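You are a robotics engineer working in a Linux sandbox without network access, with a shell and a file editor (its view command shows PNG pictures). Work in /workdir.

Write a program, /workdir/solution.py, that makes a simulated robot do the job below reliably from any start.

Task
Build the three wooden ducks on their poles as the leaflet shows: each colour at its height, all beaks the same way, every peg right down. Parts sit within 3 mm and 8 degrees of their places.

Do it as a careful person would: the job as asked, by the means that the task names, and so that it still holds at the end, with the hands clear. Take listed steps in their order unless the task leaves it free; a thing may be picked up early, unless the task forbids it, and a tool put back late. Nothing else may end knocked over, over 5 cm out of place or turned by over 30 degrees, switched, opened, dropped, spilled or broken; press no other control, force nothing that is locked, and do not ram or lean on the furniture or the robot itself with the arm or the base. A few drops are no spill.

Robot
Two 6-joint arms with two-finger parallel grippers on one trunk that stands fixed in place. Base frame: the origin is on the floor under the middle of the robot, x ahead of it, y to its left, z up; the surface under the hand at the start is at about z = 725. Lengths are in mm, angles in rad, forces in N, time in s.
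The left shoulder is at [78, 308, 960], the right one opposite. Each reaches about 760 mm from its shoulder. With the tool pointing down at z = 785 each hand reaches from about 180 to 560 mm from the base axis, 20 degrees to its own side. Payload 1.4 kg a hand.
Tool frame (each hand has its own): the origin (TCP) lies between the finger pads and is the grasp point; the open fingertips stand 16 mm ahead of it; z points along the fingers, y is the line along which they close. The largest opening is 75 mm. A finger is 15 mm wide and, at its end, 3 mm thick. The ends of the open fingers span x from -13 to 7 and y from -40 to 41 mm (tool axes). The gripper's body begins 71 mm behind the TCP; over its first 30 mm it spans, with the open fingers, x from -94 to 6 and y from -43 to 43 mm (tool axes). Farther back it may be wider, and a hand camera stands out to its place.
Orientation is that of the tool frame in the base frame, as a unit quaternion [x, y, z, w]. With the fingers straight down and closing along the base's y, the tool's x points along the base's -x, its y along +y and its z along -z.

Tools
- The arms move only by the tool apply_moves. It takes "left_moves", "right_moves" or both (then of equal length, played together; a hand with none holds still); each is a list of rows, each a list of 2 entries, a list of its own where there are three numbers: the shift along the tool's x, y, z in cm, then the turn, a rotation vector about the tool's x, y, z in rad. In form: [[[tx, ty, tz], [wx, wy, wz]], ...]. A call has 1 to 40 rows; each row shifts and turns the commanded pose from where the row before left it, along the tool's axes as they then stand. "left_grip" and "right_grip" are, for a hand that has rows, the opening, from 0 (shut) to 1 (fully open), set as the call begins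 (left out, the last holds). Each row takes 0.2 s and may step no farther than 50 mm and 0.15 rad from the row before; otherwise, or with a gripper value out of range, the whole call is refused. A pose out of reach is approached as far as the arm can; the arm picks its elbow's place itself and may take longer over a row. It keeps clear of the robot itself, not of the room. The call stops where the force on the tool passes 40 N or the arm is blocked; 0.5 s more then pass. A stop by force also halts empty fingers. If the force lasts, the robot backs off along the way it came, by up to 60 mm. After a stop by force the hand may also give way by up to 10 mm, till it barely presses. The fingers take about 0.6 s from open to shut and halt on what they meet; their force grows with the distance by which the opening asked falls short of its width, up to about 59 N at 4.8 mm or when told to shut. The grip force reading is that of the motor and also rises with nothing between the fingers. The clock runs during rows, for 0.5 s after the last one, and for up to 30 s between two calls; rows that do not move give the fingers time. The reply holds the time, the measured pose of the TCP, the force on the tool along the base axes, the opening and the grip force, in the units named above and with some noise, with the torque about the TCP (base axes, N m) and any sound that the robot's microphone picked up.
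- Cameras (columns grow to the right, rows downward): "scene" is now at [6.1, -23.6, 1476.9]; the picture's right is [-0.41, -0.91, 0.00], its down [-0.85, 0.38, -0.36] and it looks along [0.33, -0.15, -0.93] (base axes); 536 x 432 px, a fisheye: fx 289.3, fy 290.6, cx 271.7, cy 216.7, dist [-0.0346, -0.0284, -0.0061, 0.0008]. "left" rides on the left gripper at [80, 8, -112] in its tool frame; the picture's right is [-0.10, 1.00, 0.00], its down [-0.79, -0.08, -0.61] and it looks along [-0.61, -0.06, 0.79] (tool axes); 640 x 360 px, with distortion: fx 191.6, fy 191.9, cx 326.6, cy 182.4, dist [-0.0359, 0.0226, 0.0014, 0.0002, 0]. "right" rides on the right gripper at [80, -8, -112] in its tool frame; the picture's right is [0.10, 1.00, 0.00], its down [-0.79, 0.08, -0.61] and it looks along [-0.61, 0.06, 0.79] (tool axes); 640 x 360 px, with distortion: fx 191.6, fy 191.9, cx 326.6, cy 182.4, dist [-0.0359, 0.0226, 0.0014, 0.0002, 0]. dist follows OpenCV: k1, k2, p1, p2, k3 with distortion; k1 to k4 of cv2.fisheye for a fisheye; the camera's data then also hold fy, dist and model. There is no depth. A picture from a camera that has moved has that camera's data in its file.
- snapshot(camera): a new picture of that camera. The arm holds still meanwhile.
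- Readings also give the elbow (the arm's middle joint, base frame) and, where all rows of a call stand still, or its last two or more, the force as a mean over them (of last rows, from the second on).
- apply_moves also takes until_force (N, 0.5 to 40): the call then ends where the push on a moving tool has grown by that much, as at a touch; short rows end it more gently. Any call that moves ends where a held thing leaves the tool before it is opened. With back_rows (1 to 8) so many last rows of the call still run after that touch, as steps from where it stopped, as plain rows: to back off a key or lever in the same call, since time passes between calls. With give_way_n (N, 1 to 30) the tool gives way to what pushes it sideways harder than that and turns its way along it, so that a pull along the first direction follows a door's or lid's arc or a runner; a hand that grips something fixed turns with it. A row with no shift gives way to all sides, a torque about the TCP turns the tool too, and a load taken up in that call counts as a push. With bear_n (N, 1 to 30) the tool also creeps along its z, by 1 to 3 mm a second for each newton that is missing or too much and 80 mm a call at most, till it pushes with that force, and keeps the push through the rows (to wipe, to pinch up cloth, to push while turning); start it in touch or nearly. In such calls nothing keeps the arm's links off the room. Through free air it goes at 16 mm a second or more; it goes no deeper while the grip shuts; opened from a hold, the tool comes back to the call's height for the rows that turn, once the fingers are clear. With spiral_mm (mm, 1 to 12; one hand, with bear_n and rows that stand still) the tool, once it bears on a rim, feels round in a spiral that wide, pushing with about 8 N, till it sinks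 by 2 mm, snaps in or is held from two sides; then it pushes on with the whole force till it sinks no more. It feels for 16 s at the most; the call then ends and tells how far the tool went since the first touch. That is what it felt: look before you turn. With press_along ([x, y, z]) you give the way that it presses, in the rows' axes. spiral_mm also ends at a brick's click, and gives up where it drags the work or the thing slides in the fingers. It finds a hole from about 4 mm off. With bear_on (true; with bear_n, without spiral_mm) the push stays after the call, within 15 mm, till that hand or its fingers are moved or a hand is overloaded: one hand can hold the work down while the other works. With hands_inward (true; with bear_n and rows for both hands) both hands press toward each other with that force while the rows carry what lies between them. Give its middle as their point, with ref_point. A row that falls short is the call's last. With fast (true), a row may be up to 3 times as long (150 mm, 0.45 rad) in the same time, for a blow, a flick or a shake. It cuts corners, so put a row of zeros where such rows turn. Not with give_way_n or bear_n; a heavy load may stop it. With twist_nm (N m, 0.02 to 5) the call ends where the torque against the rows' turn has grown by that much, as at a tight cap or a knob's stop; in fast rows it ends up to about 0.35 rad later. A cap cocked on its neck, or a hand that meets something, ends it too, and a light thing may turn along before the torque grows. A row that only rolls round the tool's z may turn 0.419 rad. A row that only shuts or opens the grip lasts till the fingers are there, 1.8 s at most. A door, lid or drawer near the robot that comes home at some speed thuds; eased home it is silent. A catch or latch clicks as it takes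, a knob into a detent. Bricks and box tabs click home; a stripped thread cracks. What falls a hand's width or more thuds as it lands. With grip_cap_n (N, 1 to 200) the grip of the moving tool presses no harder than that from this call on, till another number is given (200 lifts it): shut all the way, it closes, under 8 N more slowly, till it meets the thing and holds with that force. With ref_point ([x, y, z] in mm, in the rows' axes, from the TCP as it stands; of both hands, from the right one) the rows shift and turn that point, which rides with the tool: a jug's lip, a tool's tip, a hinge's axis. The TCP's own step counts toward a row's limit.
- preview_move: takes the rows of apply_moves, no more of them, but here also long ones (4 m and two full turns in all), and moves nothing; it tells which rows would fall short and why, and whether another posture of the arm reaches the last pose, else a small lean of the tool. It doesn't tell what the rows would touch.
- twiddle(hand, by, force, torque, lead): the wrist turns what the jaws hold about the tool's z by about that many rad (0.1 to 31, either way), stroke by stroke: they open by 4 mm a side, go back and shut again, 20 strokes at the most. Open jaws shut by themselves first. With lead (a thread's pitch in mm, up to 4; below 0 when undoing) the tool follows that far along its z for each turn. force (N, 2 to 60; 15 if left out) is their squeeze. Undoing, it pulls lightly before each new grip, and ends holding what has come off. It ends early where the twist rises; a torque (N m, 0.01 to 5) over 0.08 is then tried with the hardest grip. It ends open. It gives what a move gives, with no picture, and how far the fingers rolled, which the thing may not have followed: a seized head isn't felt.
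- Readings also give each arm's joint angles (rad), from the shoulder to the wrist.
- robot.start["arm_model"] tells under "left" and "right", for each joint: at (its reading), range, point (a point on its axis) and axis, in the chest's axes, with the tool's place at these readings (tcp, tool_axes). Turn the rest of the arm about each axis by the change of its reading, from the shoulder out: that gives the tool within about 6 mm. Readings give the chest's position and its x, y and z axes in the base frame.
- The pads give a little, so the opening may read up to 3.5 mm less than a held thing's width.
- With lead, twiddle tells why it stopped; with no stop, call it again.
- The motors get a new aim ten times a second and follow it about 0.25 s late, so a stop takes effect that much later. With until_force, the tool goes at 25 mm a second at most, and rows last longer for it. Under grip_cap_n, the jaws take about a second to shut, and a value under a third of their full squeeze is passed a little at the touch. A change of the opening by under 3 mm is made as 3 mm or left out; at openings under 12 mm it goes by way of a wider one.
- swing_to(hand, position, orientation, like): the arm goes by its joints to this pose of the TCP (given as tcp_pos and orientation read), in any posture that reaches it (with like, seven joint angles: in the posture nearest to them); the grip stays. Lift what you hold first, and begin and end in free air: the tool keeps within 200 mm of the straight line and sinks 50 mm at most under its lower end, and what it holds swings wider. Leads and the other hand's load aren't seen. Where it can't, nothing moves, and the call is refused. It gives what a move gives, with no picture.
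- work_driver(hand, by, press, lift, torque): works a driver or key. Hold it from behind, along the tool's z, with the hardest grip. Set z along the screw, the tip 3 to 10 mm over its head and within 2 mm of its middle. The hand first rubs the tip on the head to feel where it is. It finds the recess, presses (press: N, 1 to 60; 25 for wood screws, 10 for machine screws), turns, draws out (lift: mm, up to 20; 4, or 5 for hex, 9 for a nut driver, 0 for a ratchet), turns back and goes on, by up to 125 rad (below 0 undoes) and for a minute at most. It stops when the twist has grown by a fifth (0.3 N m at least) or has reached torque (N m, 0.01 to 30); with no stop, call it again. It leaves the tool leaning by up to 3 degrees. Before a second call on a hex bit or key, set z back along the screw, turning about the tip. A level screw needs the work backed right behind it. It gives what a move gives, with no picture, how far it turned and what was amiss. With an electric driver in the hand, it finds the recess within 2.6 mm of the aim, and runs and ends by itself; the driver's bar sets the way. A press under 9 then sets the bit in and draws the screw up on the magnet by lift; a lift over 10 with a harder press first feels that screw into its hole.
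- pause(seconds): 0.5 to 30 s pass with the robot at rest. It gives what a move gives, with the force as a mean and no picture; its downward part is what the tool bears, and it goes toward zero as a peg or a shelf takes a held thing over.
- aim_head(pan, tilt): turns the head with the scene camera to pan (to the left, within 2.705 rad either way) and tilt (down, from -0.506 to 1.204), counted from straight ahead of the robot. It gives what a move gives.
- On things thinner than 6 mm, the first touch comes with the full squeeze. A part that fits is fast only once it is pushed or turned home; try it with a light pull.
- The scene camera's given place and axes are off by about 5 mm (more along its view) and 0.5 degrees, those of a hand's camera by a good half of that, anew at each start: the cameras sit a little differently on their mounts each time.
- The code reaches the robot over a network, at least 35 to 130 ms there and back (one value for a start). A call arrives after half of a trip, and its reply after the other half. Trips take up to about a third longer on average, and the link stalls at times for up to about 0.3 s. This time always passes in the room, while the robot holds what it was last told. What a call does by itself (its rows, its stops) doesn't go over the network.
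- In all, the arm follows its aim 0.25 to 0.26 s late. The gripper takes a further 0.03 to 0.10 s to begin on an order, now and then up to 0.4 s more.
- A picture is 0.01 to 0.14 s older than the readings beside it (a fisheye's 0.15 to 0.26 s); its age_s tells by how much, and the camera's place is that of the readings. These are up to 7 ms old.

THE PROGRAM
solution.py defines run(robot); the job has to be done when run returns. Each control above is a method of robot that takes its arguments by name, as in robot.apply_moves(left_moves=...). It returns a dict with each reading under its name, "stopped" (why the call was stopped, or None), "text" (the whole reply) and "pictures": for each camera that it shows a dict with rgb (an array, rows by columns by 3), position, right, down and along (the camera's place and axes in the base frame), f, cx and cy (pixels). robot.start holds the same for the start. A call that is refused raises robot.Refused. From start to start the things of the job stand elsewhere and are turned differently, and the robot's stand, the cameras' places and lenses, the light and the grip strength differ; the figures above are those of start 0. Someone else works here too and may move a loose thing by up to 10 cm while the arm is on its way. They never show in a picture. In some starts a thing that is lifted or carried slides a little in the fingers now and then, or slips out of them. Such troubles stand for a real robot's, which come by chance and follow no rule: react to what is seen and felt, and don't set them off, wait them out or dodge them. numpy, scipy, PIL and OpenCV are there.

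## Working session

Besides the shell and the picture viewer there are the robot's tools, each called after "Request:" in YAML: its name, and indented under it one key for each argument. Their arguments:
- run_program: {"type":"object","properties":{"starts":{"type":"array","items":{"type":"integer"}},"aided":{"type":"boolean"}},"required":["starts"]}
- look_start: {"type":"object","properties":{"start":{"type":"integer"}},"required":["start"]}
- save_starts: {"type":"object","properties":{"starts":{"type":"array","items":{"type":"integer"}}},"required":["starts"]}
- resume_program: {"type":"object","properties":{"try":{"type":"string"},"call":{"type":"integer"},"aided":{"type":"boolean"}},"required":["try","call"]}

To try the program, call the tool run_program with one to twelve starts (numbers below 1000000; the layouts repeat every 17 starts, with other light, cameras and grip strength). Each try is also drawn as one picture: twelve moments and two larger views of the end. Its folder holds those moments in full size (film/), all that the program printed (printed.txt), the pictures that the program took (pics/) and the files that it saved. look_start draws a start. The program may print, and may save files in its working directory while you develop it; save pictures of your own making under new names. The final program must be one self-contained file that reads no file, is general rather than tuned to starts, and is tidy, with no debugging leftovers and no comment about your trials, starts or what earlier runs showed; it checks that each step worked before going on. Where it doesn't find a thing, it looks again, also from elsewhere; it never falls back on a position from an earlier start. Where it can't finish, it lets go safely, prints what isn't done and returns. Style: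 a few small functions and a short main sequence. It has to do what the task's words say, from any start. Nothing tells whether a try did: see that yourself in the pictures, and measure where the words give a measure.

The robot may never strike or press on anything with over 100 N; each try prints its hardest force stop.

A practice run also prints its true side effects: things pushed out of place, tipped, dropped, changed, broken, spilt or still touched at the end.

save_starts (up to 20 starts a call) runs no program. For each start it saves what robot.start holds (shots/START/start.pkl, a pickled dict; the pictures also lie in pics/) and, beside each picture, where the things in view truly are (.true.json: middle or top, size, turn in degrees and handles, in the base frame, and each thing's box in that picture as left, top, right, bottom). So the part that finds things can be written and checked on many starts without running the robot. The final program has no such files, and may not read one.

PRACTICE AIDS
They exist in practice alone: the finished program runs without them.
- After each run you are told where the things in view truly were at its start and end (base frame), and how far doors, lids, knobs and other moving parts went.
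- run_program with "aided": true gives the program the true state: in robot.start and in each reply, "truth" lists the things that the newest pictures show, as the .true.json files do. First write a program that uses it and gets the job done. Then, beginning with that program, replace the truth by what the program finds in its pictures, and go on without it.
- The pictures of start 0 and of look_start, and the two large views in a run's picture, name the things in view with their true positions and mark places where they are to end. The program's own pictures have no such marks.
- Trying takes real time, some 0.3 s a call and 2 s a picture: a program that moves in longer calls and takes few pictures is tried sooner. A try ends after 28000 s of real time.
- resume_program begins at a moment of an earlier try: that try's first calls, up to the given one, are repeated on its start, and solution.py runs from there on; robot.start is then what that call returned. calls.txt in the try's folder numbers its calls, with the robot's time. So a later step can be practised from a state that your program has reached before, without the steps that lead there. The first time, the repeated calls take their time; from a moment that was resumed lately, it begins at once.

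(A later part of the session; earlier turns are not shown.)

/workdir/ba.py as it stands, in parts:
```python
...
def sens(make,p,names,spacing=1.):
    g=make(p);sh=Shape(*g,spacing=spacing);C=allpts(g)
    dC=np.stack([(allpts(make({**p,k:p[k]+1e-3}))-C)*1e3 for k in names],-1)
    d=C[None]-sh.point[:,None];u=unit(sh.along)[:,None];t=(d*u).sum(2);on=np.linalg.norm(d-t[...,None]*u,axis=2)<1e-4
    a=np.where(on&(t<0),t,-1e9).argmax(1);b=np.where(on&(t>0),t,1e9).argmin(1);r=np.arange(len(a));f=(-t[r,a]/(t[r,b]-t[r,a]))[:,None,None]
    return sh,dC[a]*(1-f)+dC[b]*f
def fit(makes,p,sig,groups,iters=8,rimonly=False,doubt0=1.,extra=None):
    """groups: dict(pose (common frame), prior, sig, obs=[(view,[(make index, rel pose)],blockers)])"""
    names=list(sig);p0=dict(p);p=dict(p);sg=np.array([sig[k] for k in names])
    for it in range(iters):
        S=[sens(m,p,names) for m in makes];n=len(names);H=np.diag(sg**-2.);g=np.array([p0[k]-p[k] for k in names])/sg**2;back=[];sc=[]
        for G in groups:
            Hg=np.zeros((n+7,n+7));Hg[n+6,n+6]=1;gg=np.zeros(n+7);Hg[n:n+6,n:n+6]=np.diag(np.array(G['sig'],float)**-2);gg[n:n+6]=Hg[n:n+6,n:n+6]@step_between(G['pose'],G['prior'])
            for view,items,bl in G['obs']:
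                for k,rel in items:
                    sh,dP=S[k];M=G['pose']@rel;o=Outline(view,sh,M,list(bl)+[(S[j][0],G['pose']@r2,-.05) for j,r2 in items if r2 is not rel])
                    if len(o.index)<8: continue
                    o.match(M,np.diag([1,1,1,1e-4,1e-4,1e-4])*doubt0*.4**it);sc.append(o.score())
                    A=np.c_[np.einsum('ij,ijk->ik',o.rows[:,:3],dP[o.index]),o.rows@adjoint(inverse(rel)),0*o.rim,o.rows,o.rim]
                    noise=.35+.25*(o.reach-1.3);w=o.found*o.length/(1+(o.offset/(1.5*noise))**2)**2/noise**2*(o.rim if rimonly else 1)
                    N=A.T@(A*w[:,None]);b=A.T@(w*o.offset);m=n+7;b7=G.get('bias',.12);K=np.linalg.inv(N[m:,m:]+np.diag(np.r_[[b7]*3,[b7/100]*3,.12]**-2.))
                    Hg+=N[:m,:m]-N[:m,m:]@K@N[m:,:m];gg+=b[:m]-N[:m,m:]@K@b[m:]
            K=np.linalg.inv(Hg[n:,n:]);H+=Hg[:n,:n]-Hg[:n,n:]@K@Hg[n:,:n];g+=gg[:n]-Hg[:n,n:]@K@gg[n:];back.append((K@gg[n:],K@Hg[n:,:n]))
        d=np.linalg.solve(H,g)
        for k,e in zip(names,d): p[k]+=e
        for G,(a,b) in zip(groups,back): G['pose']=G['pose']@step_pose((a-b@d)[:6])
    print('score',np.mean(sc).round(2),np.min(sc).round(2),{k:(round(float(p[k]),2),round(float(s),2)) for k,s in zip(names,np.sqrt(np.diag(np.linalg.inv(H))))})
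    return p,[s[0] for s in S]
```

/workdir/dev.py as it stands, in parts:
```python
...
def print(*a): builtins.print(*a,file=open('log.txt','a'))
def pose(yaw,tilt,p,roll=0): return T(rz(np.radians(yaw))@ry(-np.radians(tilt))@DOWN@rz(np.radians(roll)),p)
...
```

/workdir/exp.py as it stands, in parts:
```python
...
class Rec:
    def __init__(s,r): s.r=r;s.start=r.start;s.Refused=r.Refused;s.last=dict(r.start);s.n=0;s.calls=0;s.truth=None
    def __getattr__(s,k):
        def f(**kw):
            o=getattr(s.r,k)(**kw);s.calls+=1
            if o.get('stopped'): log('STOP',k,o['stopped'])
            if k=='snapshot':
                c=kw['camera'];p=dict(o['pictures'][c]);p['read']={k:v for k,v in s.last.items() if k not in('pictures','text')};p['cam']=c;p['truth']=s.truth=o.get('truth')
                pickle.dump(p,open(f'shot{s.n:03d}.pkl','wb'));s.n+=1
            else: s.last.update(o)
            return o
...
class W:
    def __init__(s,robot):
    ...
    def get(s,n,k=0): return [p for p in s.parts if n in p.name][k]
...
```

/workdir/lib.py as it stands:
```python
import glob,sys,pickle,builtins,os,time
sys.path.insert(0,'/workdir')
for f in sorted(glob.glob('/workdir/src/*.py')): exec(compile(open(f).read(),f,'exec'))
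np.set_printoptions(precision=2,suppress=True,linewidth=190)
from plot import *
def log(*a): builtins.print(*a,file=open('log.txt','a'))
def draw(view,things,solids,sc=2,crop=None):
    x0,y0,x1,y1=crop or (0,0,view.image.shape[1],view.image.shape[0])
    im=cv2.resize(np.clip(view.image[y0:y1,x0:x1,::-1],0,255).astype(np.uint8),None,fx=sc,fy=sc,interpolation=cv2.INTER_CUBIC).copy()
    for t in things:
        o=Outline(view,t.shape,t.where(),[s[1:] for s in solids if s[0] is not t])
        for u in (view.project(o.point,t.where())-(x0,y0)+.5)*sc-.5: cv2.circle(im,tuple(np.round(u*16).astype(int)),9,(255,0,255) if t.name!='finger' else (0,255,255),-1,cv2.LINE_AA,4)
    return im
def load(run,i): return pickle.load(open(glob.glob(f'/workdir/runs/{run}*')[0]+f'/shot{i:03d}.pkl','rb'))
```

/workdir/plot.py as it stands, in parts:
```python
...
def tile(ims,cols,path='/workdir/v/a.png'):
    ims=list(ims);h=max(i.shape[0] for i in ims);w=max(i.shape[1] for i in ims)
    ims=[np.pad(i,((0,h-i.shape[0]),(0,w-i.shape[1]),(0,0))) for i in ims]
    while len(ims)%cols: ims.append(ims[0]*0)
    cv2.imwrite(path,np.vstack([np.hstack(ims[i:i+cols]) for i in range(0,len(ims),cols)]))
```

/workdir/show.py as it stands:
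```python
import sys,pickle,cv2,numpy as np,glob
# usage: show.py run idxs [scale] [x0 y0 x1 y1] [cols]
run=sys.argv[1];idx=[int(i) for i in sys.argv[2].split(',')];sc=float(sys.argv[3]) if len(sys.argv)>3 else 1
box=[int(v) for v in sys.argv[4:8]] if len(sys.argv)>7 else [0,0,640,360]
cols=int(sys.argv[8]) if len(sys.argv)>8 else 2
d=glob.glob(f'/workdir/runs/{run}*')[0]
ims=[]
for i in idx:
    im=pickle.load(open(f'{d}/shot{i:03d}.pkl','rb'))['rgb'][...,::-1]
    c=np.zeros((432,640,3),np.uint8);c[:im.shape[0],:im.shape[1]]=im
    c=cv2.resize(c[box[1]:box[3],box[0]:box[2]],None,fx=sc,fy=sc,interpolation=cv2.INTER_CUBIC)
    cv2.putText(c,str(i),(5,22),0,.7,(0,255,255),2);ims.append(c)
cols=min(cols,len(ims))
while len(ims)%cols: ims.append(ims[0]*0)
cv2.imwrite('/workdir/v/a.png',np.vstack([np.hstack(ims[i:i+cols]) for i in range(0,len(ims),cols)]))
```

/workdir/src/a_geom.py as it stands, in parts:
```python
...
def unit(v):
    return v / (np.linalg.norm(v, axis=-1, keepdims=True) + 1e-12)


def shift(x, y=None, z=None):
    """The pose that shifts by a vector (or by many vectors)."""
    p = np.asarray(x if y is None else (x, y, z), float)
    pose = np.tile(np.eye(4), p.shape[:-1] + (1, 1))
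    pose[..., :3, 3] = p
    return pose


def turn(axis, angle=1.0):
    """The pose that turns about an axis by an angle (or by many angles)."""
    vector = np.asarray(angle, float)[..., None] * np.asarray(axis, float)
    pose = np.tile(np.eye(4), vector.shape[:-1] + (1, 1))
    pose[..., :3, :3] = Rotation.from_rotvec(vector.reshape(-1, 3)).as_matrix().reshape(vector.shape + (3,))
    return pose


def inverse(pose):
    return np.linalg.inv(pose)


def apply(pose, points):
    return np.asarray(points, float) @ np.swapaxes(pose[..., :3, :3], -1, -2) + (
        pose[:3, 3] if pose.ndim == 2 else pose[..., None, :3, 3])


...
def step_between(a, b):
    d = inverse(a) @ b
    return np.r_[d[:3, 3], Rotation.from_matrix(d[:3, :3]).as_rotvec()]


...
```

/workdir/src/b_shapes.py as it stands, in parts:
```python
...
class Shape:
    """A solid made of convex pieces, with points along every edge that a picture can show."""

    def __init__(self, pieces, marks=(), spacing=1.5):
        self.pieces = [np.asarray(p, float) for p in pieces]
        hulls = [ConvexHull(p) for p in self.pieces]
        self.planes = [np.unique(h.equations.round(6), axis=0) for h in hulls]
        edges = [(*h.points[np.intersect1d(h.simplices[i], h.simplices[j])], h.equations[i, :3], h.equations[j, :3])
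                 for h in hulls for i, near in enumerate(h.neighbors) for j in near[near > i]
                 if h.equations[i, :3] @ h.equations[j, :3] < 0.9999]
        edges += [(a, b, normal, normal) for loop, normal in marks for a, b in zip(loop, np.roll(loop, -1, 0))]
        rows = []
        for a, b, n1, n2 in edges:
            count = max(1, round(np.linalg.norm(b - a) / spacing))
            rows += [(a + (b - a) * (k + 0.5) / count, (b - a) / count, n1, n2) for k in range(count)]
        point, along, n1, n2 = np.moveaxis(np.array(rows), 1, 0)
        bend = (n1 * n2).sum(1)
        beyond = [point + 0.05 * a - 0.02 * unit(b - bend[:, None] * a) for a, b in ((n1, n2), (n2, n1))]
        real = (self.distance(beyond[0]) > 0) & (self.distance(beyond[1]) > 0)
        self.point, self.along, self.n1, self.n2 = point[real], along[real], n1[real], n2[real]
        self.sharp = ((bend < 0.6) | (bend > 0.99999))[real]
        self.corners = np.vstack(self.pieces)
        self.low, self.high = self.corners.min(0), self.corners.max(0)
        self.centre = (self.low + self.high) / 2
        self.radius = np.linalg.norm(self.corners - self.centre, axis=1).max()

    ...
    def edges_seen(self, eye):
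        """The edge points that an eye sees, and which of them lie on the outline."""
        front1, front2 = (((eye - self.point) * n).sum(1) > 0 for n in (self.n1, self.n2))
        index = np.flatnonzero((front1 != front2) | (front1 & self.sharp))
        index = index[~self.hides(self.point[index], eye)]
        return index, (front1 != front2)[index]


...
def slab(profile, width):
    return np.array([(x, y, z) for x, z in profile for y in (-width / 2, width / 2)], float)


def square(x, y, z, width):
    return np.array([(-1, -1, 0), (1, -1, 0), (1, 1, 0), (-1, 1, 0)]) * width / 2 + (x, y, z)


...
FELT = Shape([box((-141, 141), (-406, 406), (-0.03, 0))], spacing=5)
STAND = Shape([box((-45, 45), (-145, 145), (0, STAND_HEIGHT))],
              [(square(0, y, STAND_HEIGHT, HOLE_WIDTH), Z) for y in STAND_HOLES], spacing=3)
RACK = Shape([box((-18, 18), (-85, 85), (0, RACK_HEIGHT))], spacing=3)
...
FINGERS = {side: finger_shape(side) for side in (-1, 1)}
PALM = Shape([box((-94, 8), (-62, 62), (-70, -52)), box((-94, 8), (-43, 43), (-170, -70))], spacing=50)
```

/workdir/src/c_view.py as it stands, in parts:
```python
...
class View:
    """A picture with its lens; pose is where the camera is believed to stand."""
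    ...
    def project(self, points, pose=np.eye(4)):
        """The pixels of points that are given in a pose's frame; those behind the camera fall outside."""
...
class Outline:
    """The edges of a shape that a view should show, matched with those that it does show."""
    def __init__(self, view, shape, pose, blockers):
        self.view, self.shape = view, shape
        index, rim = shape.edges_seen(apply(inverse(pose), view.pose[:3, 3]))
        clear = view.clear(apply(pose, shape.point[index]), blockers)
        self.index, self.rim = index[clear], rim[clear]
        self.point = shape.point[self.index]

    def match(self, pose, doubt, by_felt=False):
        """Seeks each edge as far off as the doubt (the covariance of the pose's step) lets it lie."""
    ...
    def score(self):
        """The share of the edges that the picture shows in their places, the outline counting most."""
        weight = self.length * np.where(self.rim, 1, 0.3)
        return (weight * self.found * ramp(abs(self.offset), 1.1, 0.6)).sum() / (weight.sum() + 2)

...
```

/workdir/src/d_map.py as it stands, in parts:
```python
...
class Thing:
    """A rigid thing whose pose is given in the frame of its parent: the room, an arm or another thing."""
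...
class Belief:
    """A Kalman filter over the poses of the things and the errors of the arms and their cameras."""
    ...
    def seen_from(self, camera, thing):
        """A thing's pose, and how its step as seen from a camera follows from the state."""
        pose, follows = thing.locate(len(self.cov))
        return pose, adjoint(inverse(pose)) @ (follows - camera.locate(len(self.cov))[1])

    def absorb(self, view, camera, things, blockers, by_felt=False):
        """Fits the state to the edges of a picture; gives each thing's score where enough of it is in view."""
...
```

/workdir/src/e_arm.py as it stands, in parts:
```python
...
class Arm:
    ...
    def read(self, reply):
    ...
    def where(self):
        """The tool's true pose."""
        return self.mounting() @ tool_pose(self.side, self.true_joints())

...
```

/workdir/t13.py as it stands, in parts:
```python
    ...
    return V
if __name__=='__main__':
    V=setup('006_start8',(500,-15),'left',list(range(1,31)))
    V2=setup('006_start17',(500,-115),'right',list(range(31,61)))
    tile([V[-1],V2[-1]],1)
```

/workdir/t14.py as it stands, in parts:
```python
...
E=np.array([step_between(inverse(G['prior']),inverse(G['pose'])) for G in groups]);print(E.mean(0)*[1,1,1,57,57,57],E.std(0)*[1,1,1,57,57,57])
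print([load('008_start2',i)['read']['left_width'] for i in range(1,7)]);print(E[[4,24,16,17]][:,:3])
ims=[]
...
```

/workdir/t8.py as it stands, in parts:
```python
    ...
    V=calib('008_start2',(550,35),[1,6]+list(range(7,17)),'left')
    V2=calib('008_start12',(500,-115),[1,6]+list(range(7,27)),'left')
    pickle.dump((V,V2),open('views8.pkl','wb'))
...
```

```bash
cd /workdir; python3 show.py 013_start8 18,20,28,30,32,34,36,38,40,42,44,46 1.2 170 0 500 200 4
```

```text
(no output)
```

View /workdir/v/a.png

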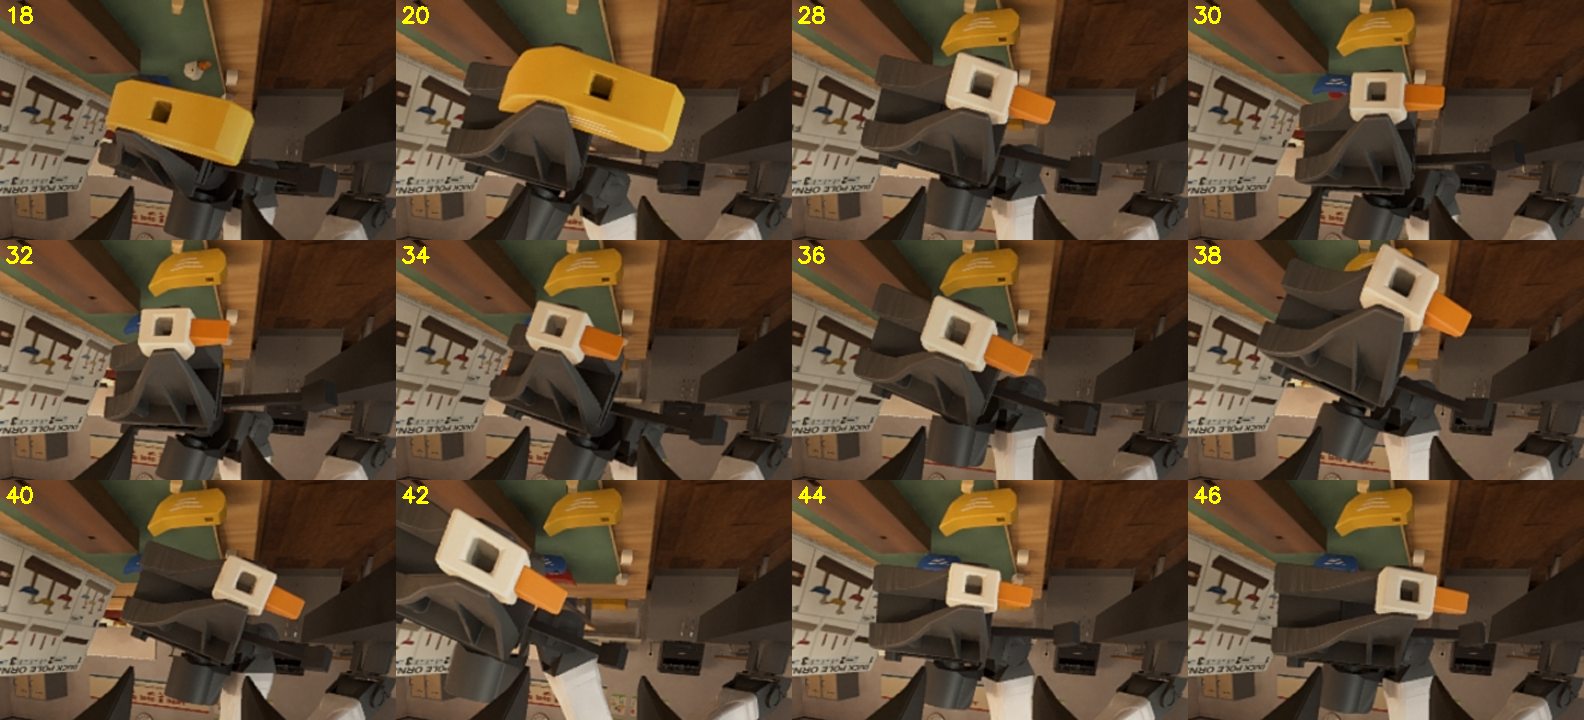

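```bash
cd /workdir; python3 - <<'E'
s=open('src/b_shapes.py').read()
s=s.replace('''    def __init__(self, pieces, marks=(), spacing=1.5):
        self.pieces = [np.asarray(p, float) for p in pieces]''','''    def __init__(self, pieces, marks=(), spacing=1.5, rounding=0.0):
        self.pieces, self.rounding = [np.asarray(p, float) for p in pieces], rounding''')
s=s.replace('''        """The edge points that an eye sees, and which of them lie on the outline."""''','''        """The edge points that an eye sees: their numbers, their places and which lie on the outline."""''')
s=s.replace('''        return index, (front1 != front2)[index]
''','''        rim, n1, n2, point = (front1 != front2)[index], self.n1[index], self.n2[index], self.point[index]
        grazing = np.cross(self.along[index], eye - point)
        bulge = unit(np.where(rim[:, None], grazing * (grazing * (n1 + n2)).sum(1, keepdims=True), n1 + n2))
        return index, point + self.rounding * (bulge - (n1 + n2) / np.maximum(1 + (n1 * n2).sum(1), 0.7)[:, None]), rim
''')
open('src/b_shapes.py','w').write(s)
s=open('src/c_view.py').read()
s=s.replace('''        index, rim = shape.edges_seen(apply(inverse(pose), view.pose[:3, 3]))
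        clear = view.clear(apply(pose, shape.point[index]), blockers)
        self.index, self.rim = index[clear], rim[clear]
        self.point = shape.point[self.index]
''','''        index, point, rim = shape.edges_seen(apply(inverse(pose), view.pose[:3, 3]))
        clear = view.clear(apply(pose, shape.point[index]), blockers)
        self.index, self.point, self.rim = index[clear], point[clear], rim[clear]
''')
open('src/c_view.py','w').write(s)
s=open('ba.py').read()
s=s.replace("sh=Shape(*g,spacing=spacing)","sh=Shape(*g,spacing=spacing,rounding=p.get('round',0))").replace("                    noise=.35","                    if 'round' in names: A[:,names.index('round')]=((o.point-sh.point[o.index])*o.rows[:,:3]).sum(1)/p['round']\n                    noise=.35")
open('ba.py','w').write(s)
E
cat > t15.py <<'E'
from exp import *
class Fake: pass
def replay(run,xy,h,idx):
    p=load(run,idx[0]);f=Fake();f.start=dict(p['read']);f.start['pictures']={h:p}
    B=Belief();a=Arm(f,B,h,1 if h=='left' else -1);x,y=xy
    fixed=[Thing('felt',FELT,shift(x,y,734)),Thing('stand',STAND,shift(x+10,y,734)),Thing('rack',RACK,shift(x-100,y-280,734)),Thing('rack2',RACK,shift(x-25,y-280,734))]
    solids=lambda:[(t,t.shape,t.where(),-.05) for t in fixed[1:]]+[(t,t.shape,t.where(),1.) for t in a.fingers+[a.palm]]
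    V=[]
    for rep in range(2):
      for i in idx if rep else idx[:8]:
        p=load(run,i)
        if p['cam']!=h: continue
        a.read(p['read']);v=View(p)
        link=B.seen_from(a.camera,fixed[0])[1]
        if np.diag(link@B.cov@link.T)[3:].max()>.012**2: B.absorb(v,a.camera,fixed,solids,True)
        s=B.absorb(v,a.camera,fixed+([] if rep or a.width<70 else a.fingers),solids)
        if rep and s.get(fixed[0],0)>.7: V.append((i,v.pose,[('F',t.pose) for t in []],a.where(),a.width))
    return V
if __name__=='__main__':
    out={}
    for run,xy,h,idx in(('006_start8',(500,-15),'left',range(1,31)),('006_start8',(500,-15),'right',range(31,61)),('006_start17',(500,-115),'left',range(1,31)),('006_start17',(500,-115),'right',range(31,61)),
        ('008_start2',(550,35),'left',[1]+list(range(7,17))),('008_start12',(500,-115),'left',[1]+list(range(7,27))),('013_start8',(500,-15),'left',list(range(6,14))),('012_start0',(500,-115),'right',list(range(6,14)))):
        out[run,h]=replay(run,xy,h,list(idx));print(run,h,len(out[run,h]))
    pickle.dump(out,open('poses.pkl','wb'))
E
python3 t15.py
cat > t16.py <<'E'
from ba import *
D=np.radians
PO=pickle.load(open('poses.pkl','rb'))
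def views(run,c,maxd=260):
    out=[]
    for (r,h),L in PO.items():
        if r!=run: continue
        for i,C,_,tool,w in L:
            if np.linalg.norm(C[:3,3]-c)>maxd: continue
            v=View(load(run,i));v.pose=C;bl=[(FINGERS[s],tool@shift(0,s*w/2,0),1.5) for s in(-1,1)]+[(PALM,tool,1.5)]
            if v.clear(np.array([c]),bl)[0]: out.append((v,[(0,np.eye(4))],bl))
    return out
def grp(run,M,sig,maxd=260): return dict(pose=M,prior=M,sig=sig,obs=views(run,M[:3,3],maxd),bias=.25,run=run)
def held(name):
    G=[]
    for i,j,n,Cb,Ca,M,bl in pickle.load(open('runs/013_start8/shown.pkl','rb')):
        if name not in n: continue
        bl=[(PALM if s is None else FINGERS[s],P,2) for s,P in bl];obs=[]
        for k,C in((i,Cb),(j,Ca)): v=View(load('013_start8',k));v.pose=C;obs.append((v,[(0,np.eye(4))],bl))
        G.append(dict(pose=M,prior=M,sig=[1.5]*3+[.03]*3,obs=obs,bias=.3))
    return G
UP=[1,1,.1,.002,.002,.02];LY=[1.5,.1,1.5,.003,.05,.003]
def show(G,sh,n=12,sc=4,half=55):
    ims=[]
    for g in G:
        for v,_,bl in sorted(g['obs'],key=lambda o:np.linalg.norm(o[0].pose[:3,3]-g['pose'][:3,3]))[:2]:
            u=v.project(sh.centre,g['pose']).astype(int);x0,y0=np.clip(u[0]-half,0,640-2*half),np.clip(u[1]-half*3//4,0,360-half*3//2)
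            ims.append(draw(v,[Thing('a',sh,g['pose'])],[(None,)+b for b in bl],sc,(x0,y0,x0+2*half,y0+half*3//2)))
    tile(ims[:n],4)
if __name__=='__main__':
    prof=[(-15,0),(35,0),(41.5,5),(43.5,11),(42,17),(36.5,22),(-10,22),(-25,23.5),(-43.5,32.5),(-31,10)]
    p={'w':22,'hx':5.,'nx':27.,'hw':8.7,'round':1.5};sig={'w':.5,'hx':2,'nx':2,'hw':1,'round':1}
    for i,(x,z) in enumerate(prof): p[f'x{i}']=x;p[f'z{i}']=z;sig[f'x{i}']=2;sig[f'z{i}']=1
    for k in('z0','z1','z6'): del sig[k]
    def mk(p):
        v=[(p[f'x{i}'],p[f'z{i}']) for i in range(10)];v[6]=(v[6][0],v[5][1])
        return [slab(v[:7]+v[9:],p['w']),slab([v[0],v[6],v[7],v[9]],p['w']),slab([v[9],v[7],v[8]],p['w'])],[(square(p['nx'],0,v[5][1],p['hw']),Z),(square(p['hx'],0,0,p['hw']),-Z)]
    up=lambda x,y,yaw,z=734:shift(x,y,z)@turn(Z,D(yaw+180))
    G=held('yellow')+[grp('008_start2',shift(382,79,736)@turn(Z,D(-90))@turn(X,np.pi/2)@shift(0,0,-16.5),LY),grp('008_start2',up(389,218,96,725),UP),grp('013_start8',up(384,67,0),UP),
      grp('006_start8',up(384,67,0),UP),grp('006_start8',up(494,222,-15),UP),grp('006_start8',up(489,284,175),UP),grp('006_start17',up(510,119,-90),UP),grp('006_start17',up(375,214,130),UP),grp('008_start12',up(376,88,68),UP)]
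    print([len(g['obs']) for g in G])
    fit([mk],p,{'hx':2},G,6,doubt0=2);p,sh=fit([mk],p,sig,G,10,doubt0=.7)
    print([step_between(g['prior'],g['pose'])[:3] for g in G])
    show(G,sh[0],half=60)
E
python3 t16.py
```

```text
006_start8 left 30
006_start8 right 30
006_start17 left 30
006_start17 right 29
008_start2 left 11
008_start12 left 21
013_start8 left 8
012_start0 right 8
[2, 2, 10, 5, 3, 9, 3, 2, 2, 5, 9]
score 0.67 0.23 {'hx': (5.4, 0.13)}
score 0.82 0.6 {'w': (21.8, 0.03), 'hx': (5.18, 0.31), 'nx': (25.99, 0.29), 'hw': (8.63, 0.03), 'round': (0.45, 0.05), 'x0': (-14.92, 0.3), 'x1': (34.78, 0.31), 'x2': (42.52, 0.29), 'z2': (6.72, 0.14), 'x3': (43.82, 0.29), 'z3': (12.53, 0.25), 'x4': (42.74, 0.29), 'z4': (17.81, 0.11), 'x5': (37.15, 0.3), 'z5': (23.31, 0.04), 'x6': (-7.67, 0.57), 'x7': (-24.61, 0.32), 'z7': (24.44, 0.06), 'x8': (-43.64, 0.29), 'z8': (31.91, 0.05), 'x9': (-30.67, 0.3), 'z9': (9.95, 0.08)}
[array([ 0.87, -0.32,  0.06]), array([ 1.2 , -0.99,  0.55]), array([-0.21,  0.13, -0.11]), array([-0.6 ,  0.52,  0.17]), array([-0.16, -0.  ,  0.12]), array([-0.06, -0.05,  0.08]), array([ 0.75, -0.72,  0.02]), array([ 0.2 ,  0.52, -0.03]), array([ 0.18, -0.24, -0.02]), array([-0.28,  0.31, -0.08]), array([0.31, 0.92, 0.15])]
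```

View /workdir/v/a.png

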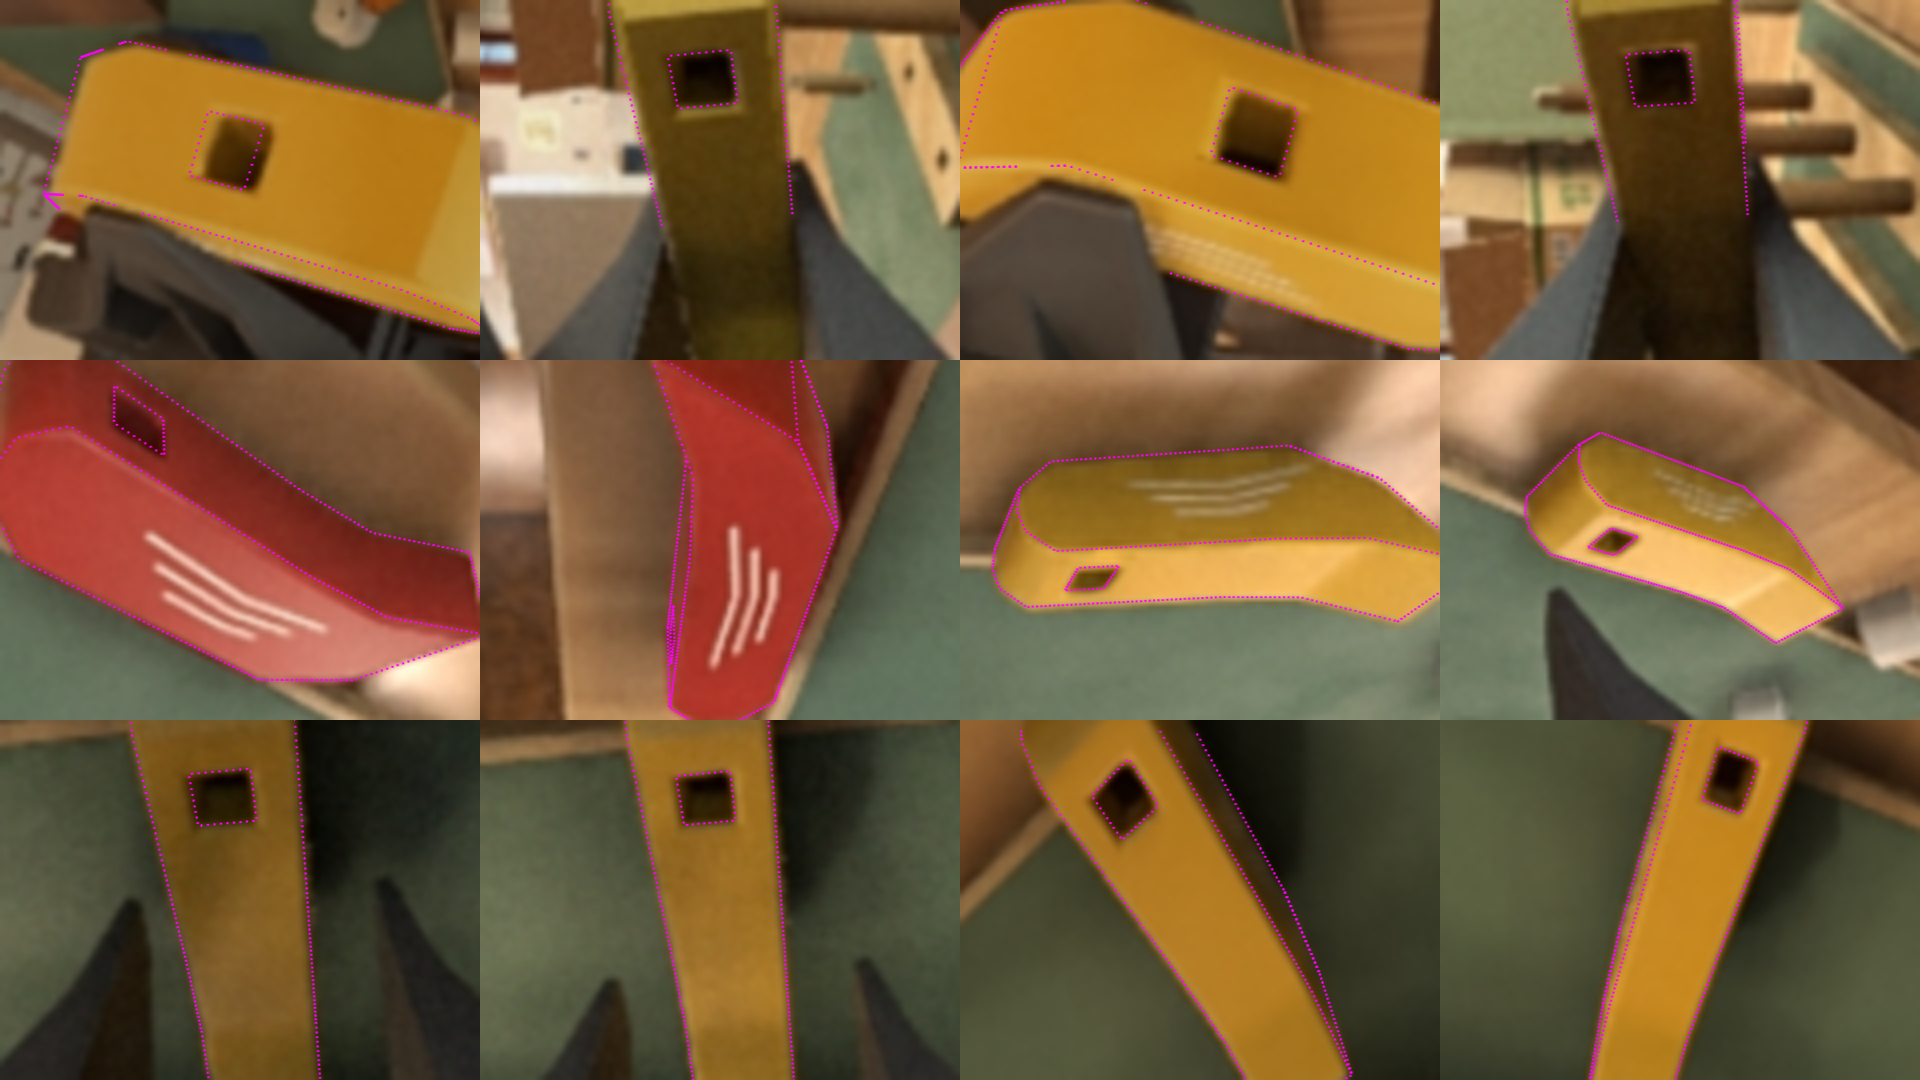

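```bash
cd /workdir; cat > t17.py <<'E'
from t16 import *
prof=[(-11.5,0),(11.5,0),(13,9),(6,19.5),(-5.5,19.5),(-13,9)];beak=[(11,2),(30,4),(30,5),(11,10)]
p={'w':18,'hw':8.7,'round':.6,'bw':10,'bw2':10};sig={'w':.5,'hw':1,'round':.5,'bw':2}
for i,(x,z) in enumerate(prof+beak): p[f'x{i}']=x;p[f'z{i}']=z;sig[f'x{i}']=2;sig[f'z{i}']=2
for k in('z0','z1','x6','x9','z4'): del sig[k]
def mk(p):
    v=[(p[f'x{i}'],p[f'z{i}']) for i in range(10)];v[4]=(v[4][0],v[3][1])
    return [slab(v[:6],p['w']),slab(v[6:],p['bw'])],[(square(0,0,0,p['hw']),-Z)]
up=lambda x,y,yaw,z=734:shift(x,y,z)@turn(Z,D(yaw+180))@shift(-8.5,0,0)
def ly(x,y,yaw,s): return shift(x,y,734)@turn(Z,D(yaw+180))@turn(X,s*np.pi/2)@shift(-8.5,0,-9.7)
def best(run,*a):
    out=[]
    for s in(-1,1):
        g=grp(run,ly(*a,s),LY);sc=[]
        for v,_,bl in g['obs']: o=Outline(v,HEAD,g['pose'],bl);o.match(g['pose'],np.zeros((6,6)));sc.append(o.score())
        out.append((np.mean(sc),s,g))
    print([o[:2] for o in out]);return max(out)[2]
G=[best('008_start12',332,180,-61),best('008_start12',464,317,-17)]+held('head')[::2]+[grp('006_start8',up(388,173,27),UP),grp('006_start8',up(342,242,-100,725),UP),grp('006_start8',up(359,333,-118),UP),grp('006_start17',up(385,39,131),UP),grp('008_start2',up(395,345,-105,725),UP)]
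print([len(g['obs']) for g in G])
fit([mk],p,{'hw':2},G,6,doubt0=2);p,sh=fit([mk],p,sig,G,10,doubt0=.7)
print([step_between(g['prior'],g['pose'])[:3] for g in G])
show(G[:4]+G[-5:-3],sh[0],sc=6,half=40)
E
python3 t17.py
```

```text
[(np.float64(0.59284087222972), -1), (np.float64(0.27104120765322637), 1)]
[(np.float64(0.2668531806650446), -1), (np.float64(0.5087006939384995), 1)]
[11, 11, 2, 2, 2, 2, 2, 2, 3, 0, 2, 6, 1]
score 0.67 0.42 {'hw': (8.73, 0.05)}
score 0.77 0.45 {'w': (17.55, 0.05), 'hw': (8.51, 0.04), 'round': (0.39, 0.07), 'bw': (9.72, 0.05), 'x0': (-11.95, 0.05), 'x1': (11.61, 0.05), 'x2': (13.67, 0.06), 'z2': (9.92, 0.09), 'x3': (6.37, 0.08), 'z3': (19.56, 0.05), 'x4': (-7.16, 0.08), 'x5': (-13.98, 0.06), 'z5': (11.75, 0.08), 'z6': (1.92, 0.05), 'x7': (30.24, 0.06), 'z7': (3.69, 0.07), 'x8': (29.45, 0.07), 'z8': (6.54, 0.08), 'z9': (11.01, 0.07)}
[array([-0.69, -0.17, -0.25]), array([-0.52,  0.03, -0.06]), array([ 0.85,  0.31, -1.15]), array([ 0.11, -0.36, -1.05]), array([-0.18,  0.39, -1.68]), array([-0.39,  0.77, -2.39]), array([-0.05,  0.67, -2.13]), array([ 0.54, -0.05,  0.21]), array([-0.84, -0.96, -0.02]), array([0., 0., 0.]), array([-0.43,  0.63,  0.02]), array([-0.37,  0.08,  0.02]), array([-0.26,  0.28, -0.  ])]
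```

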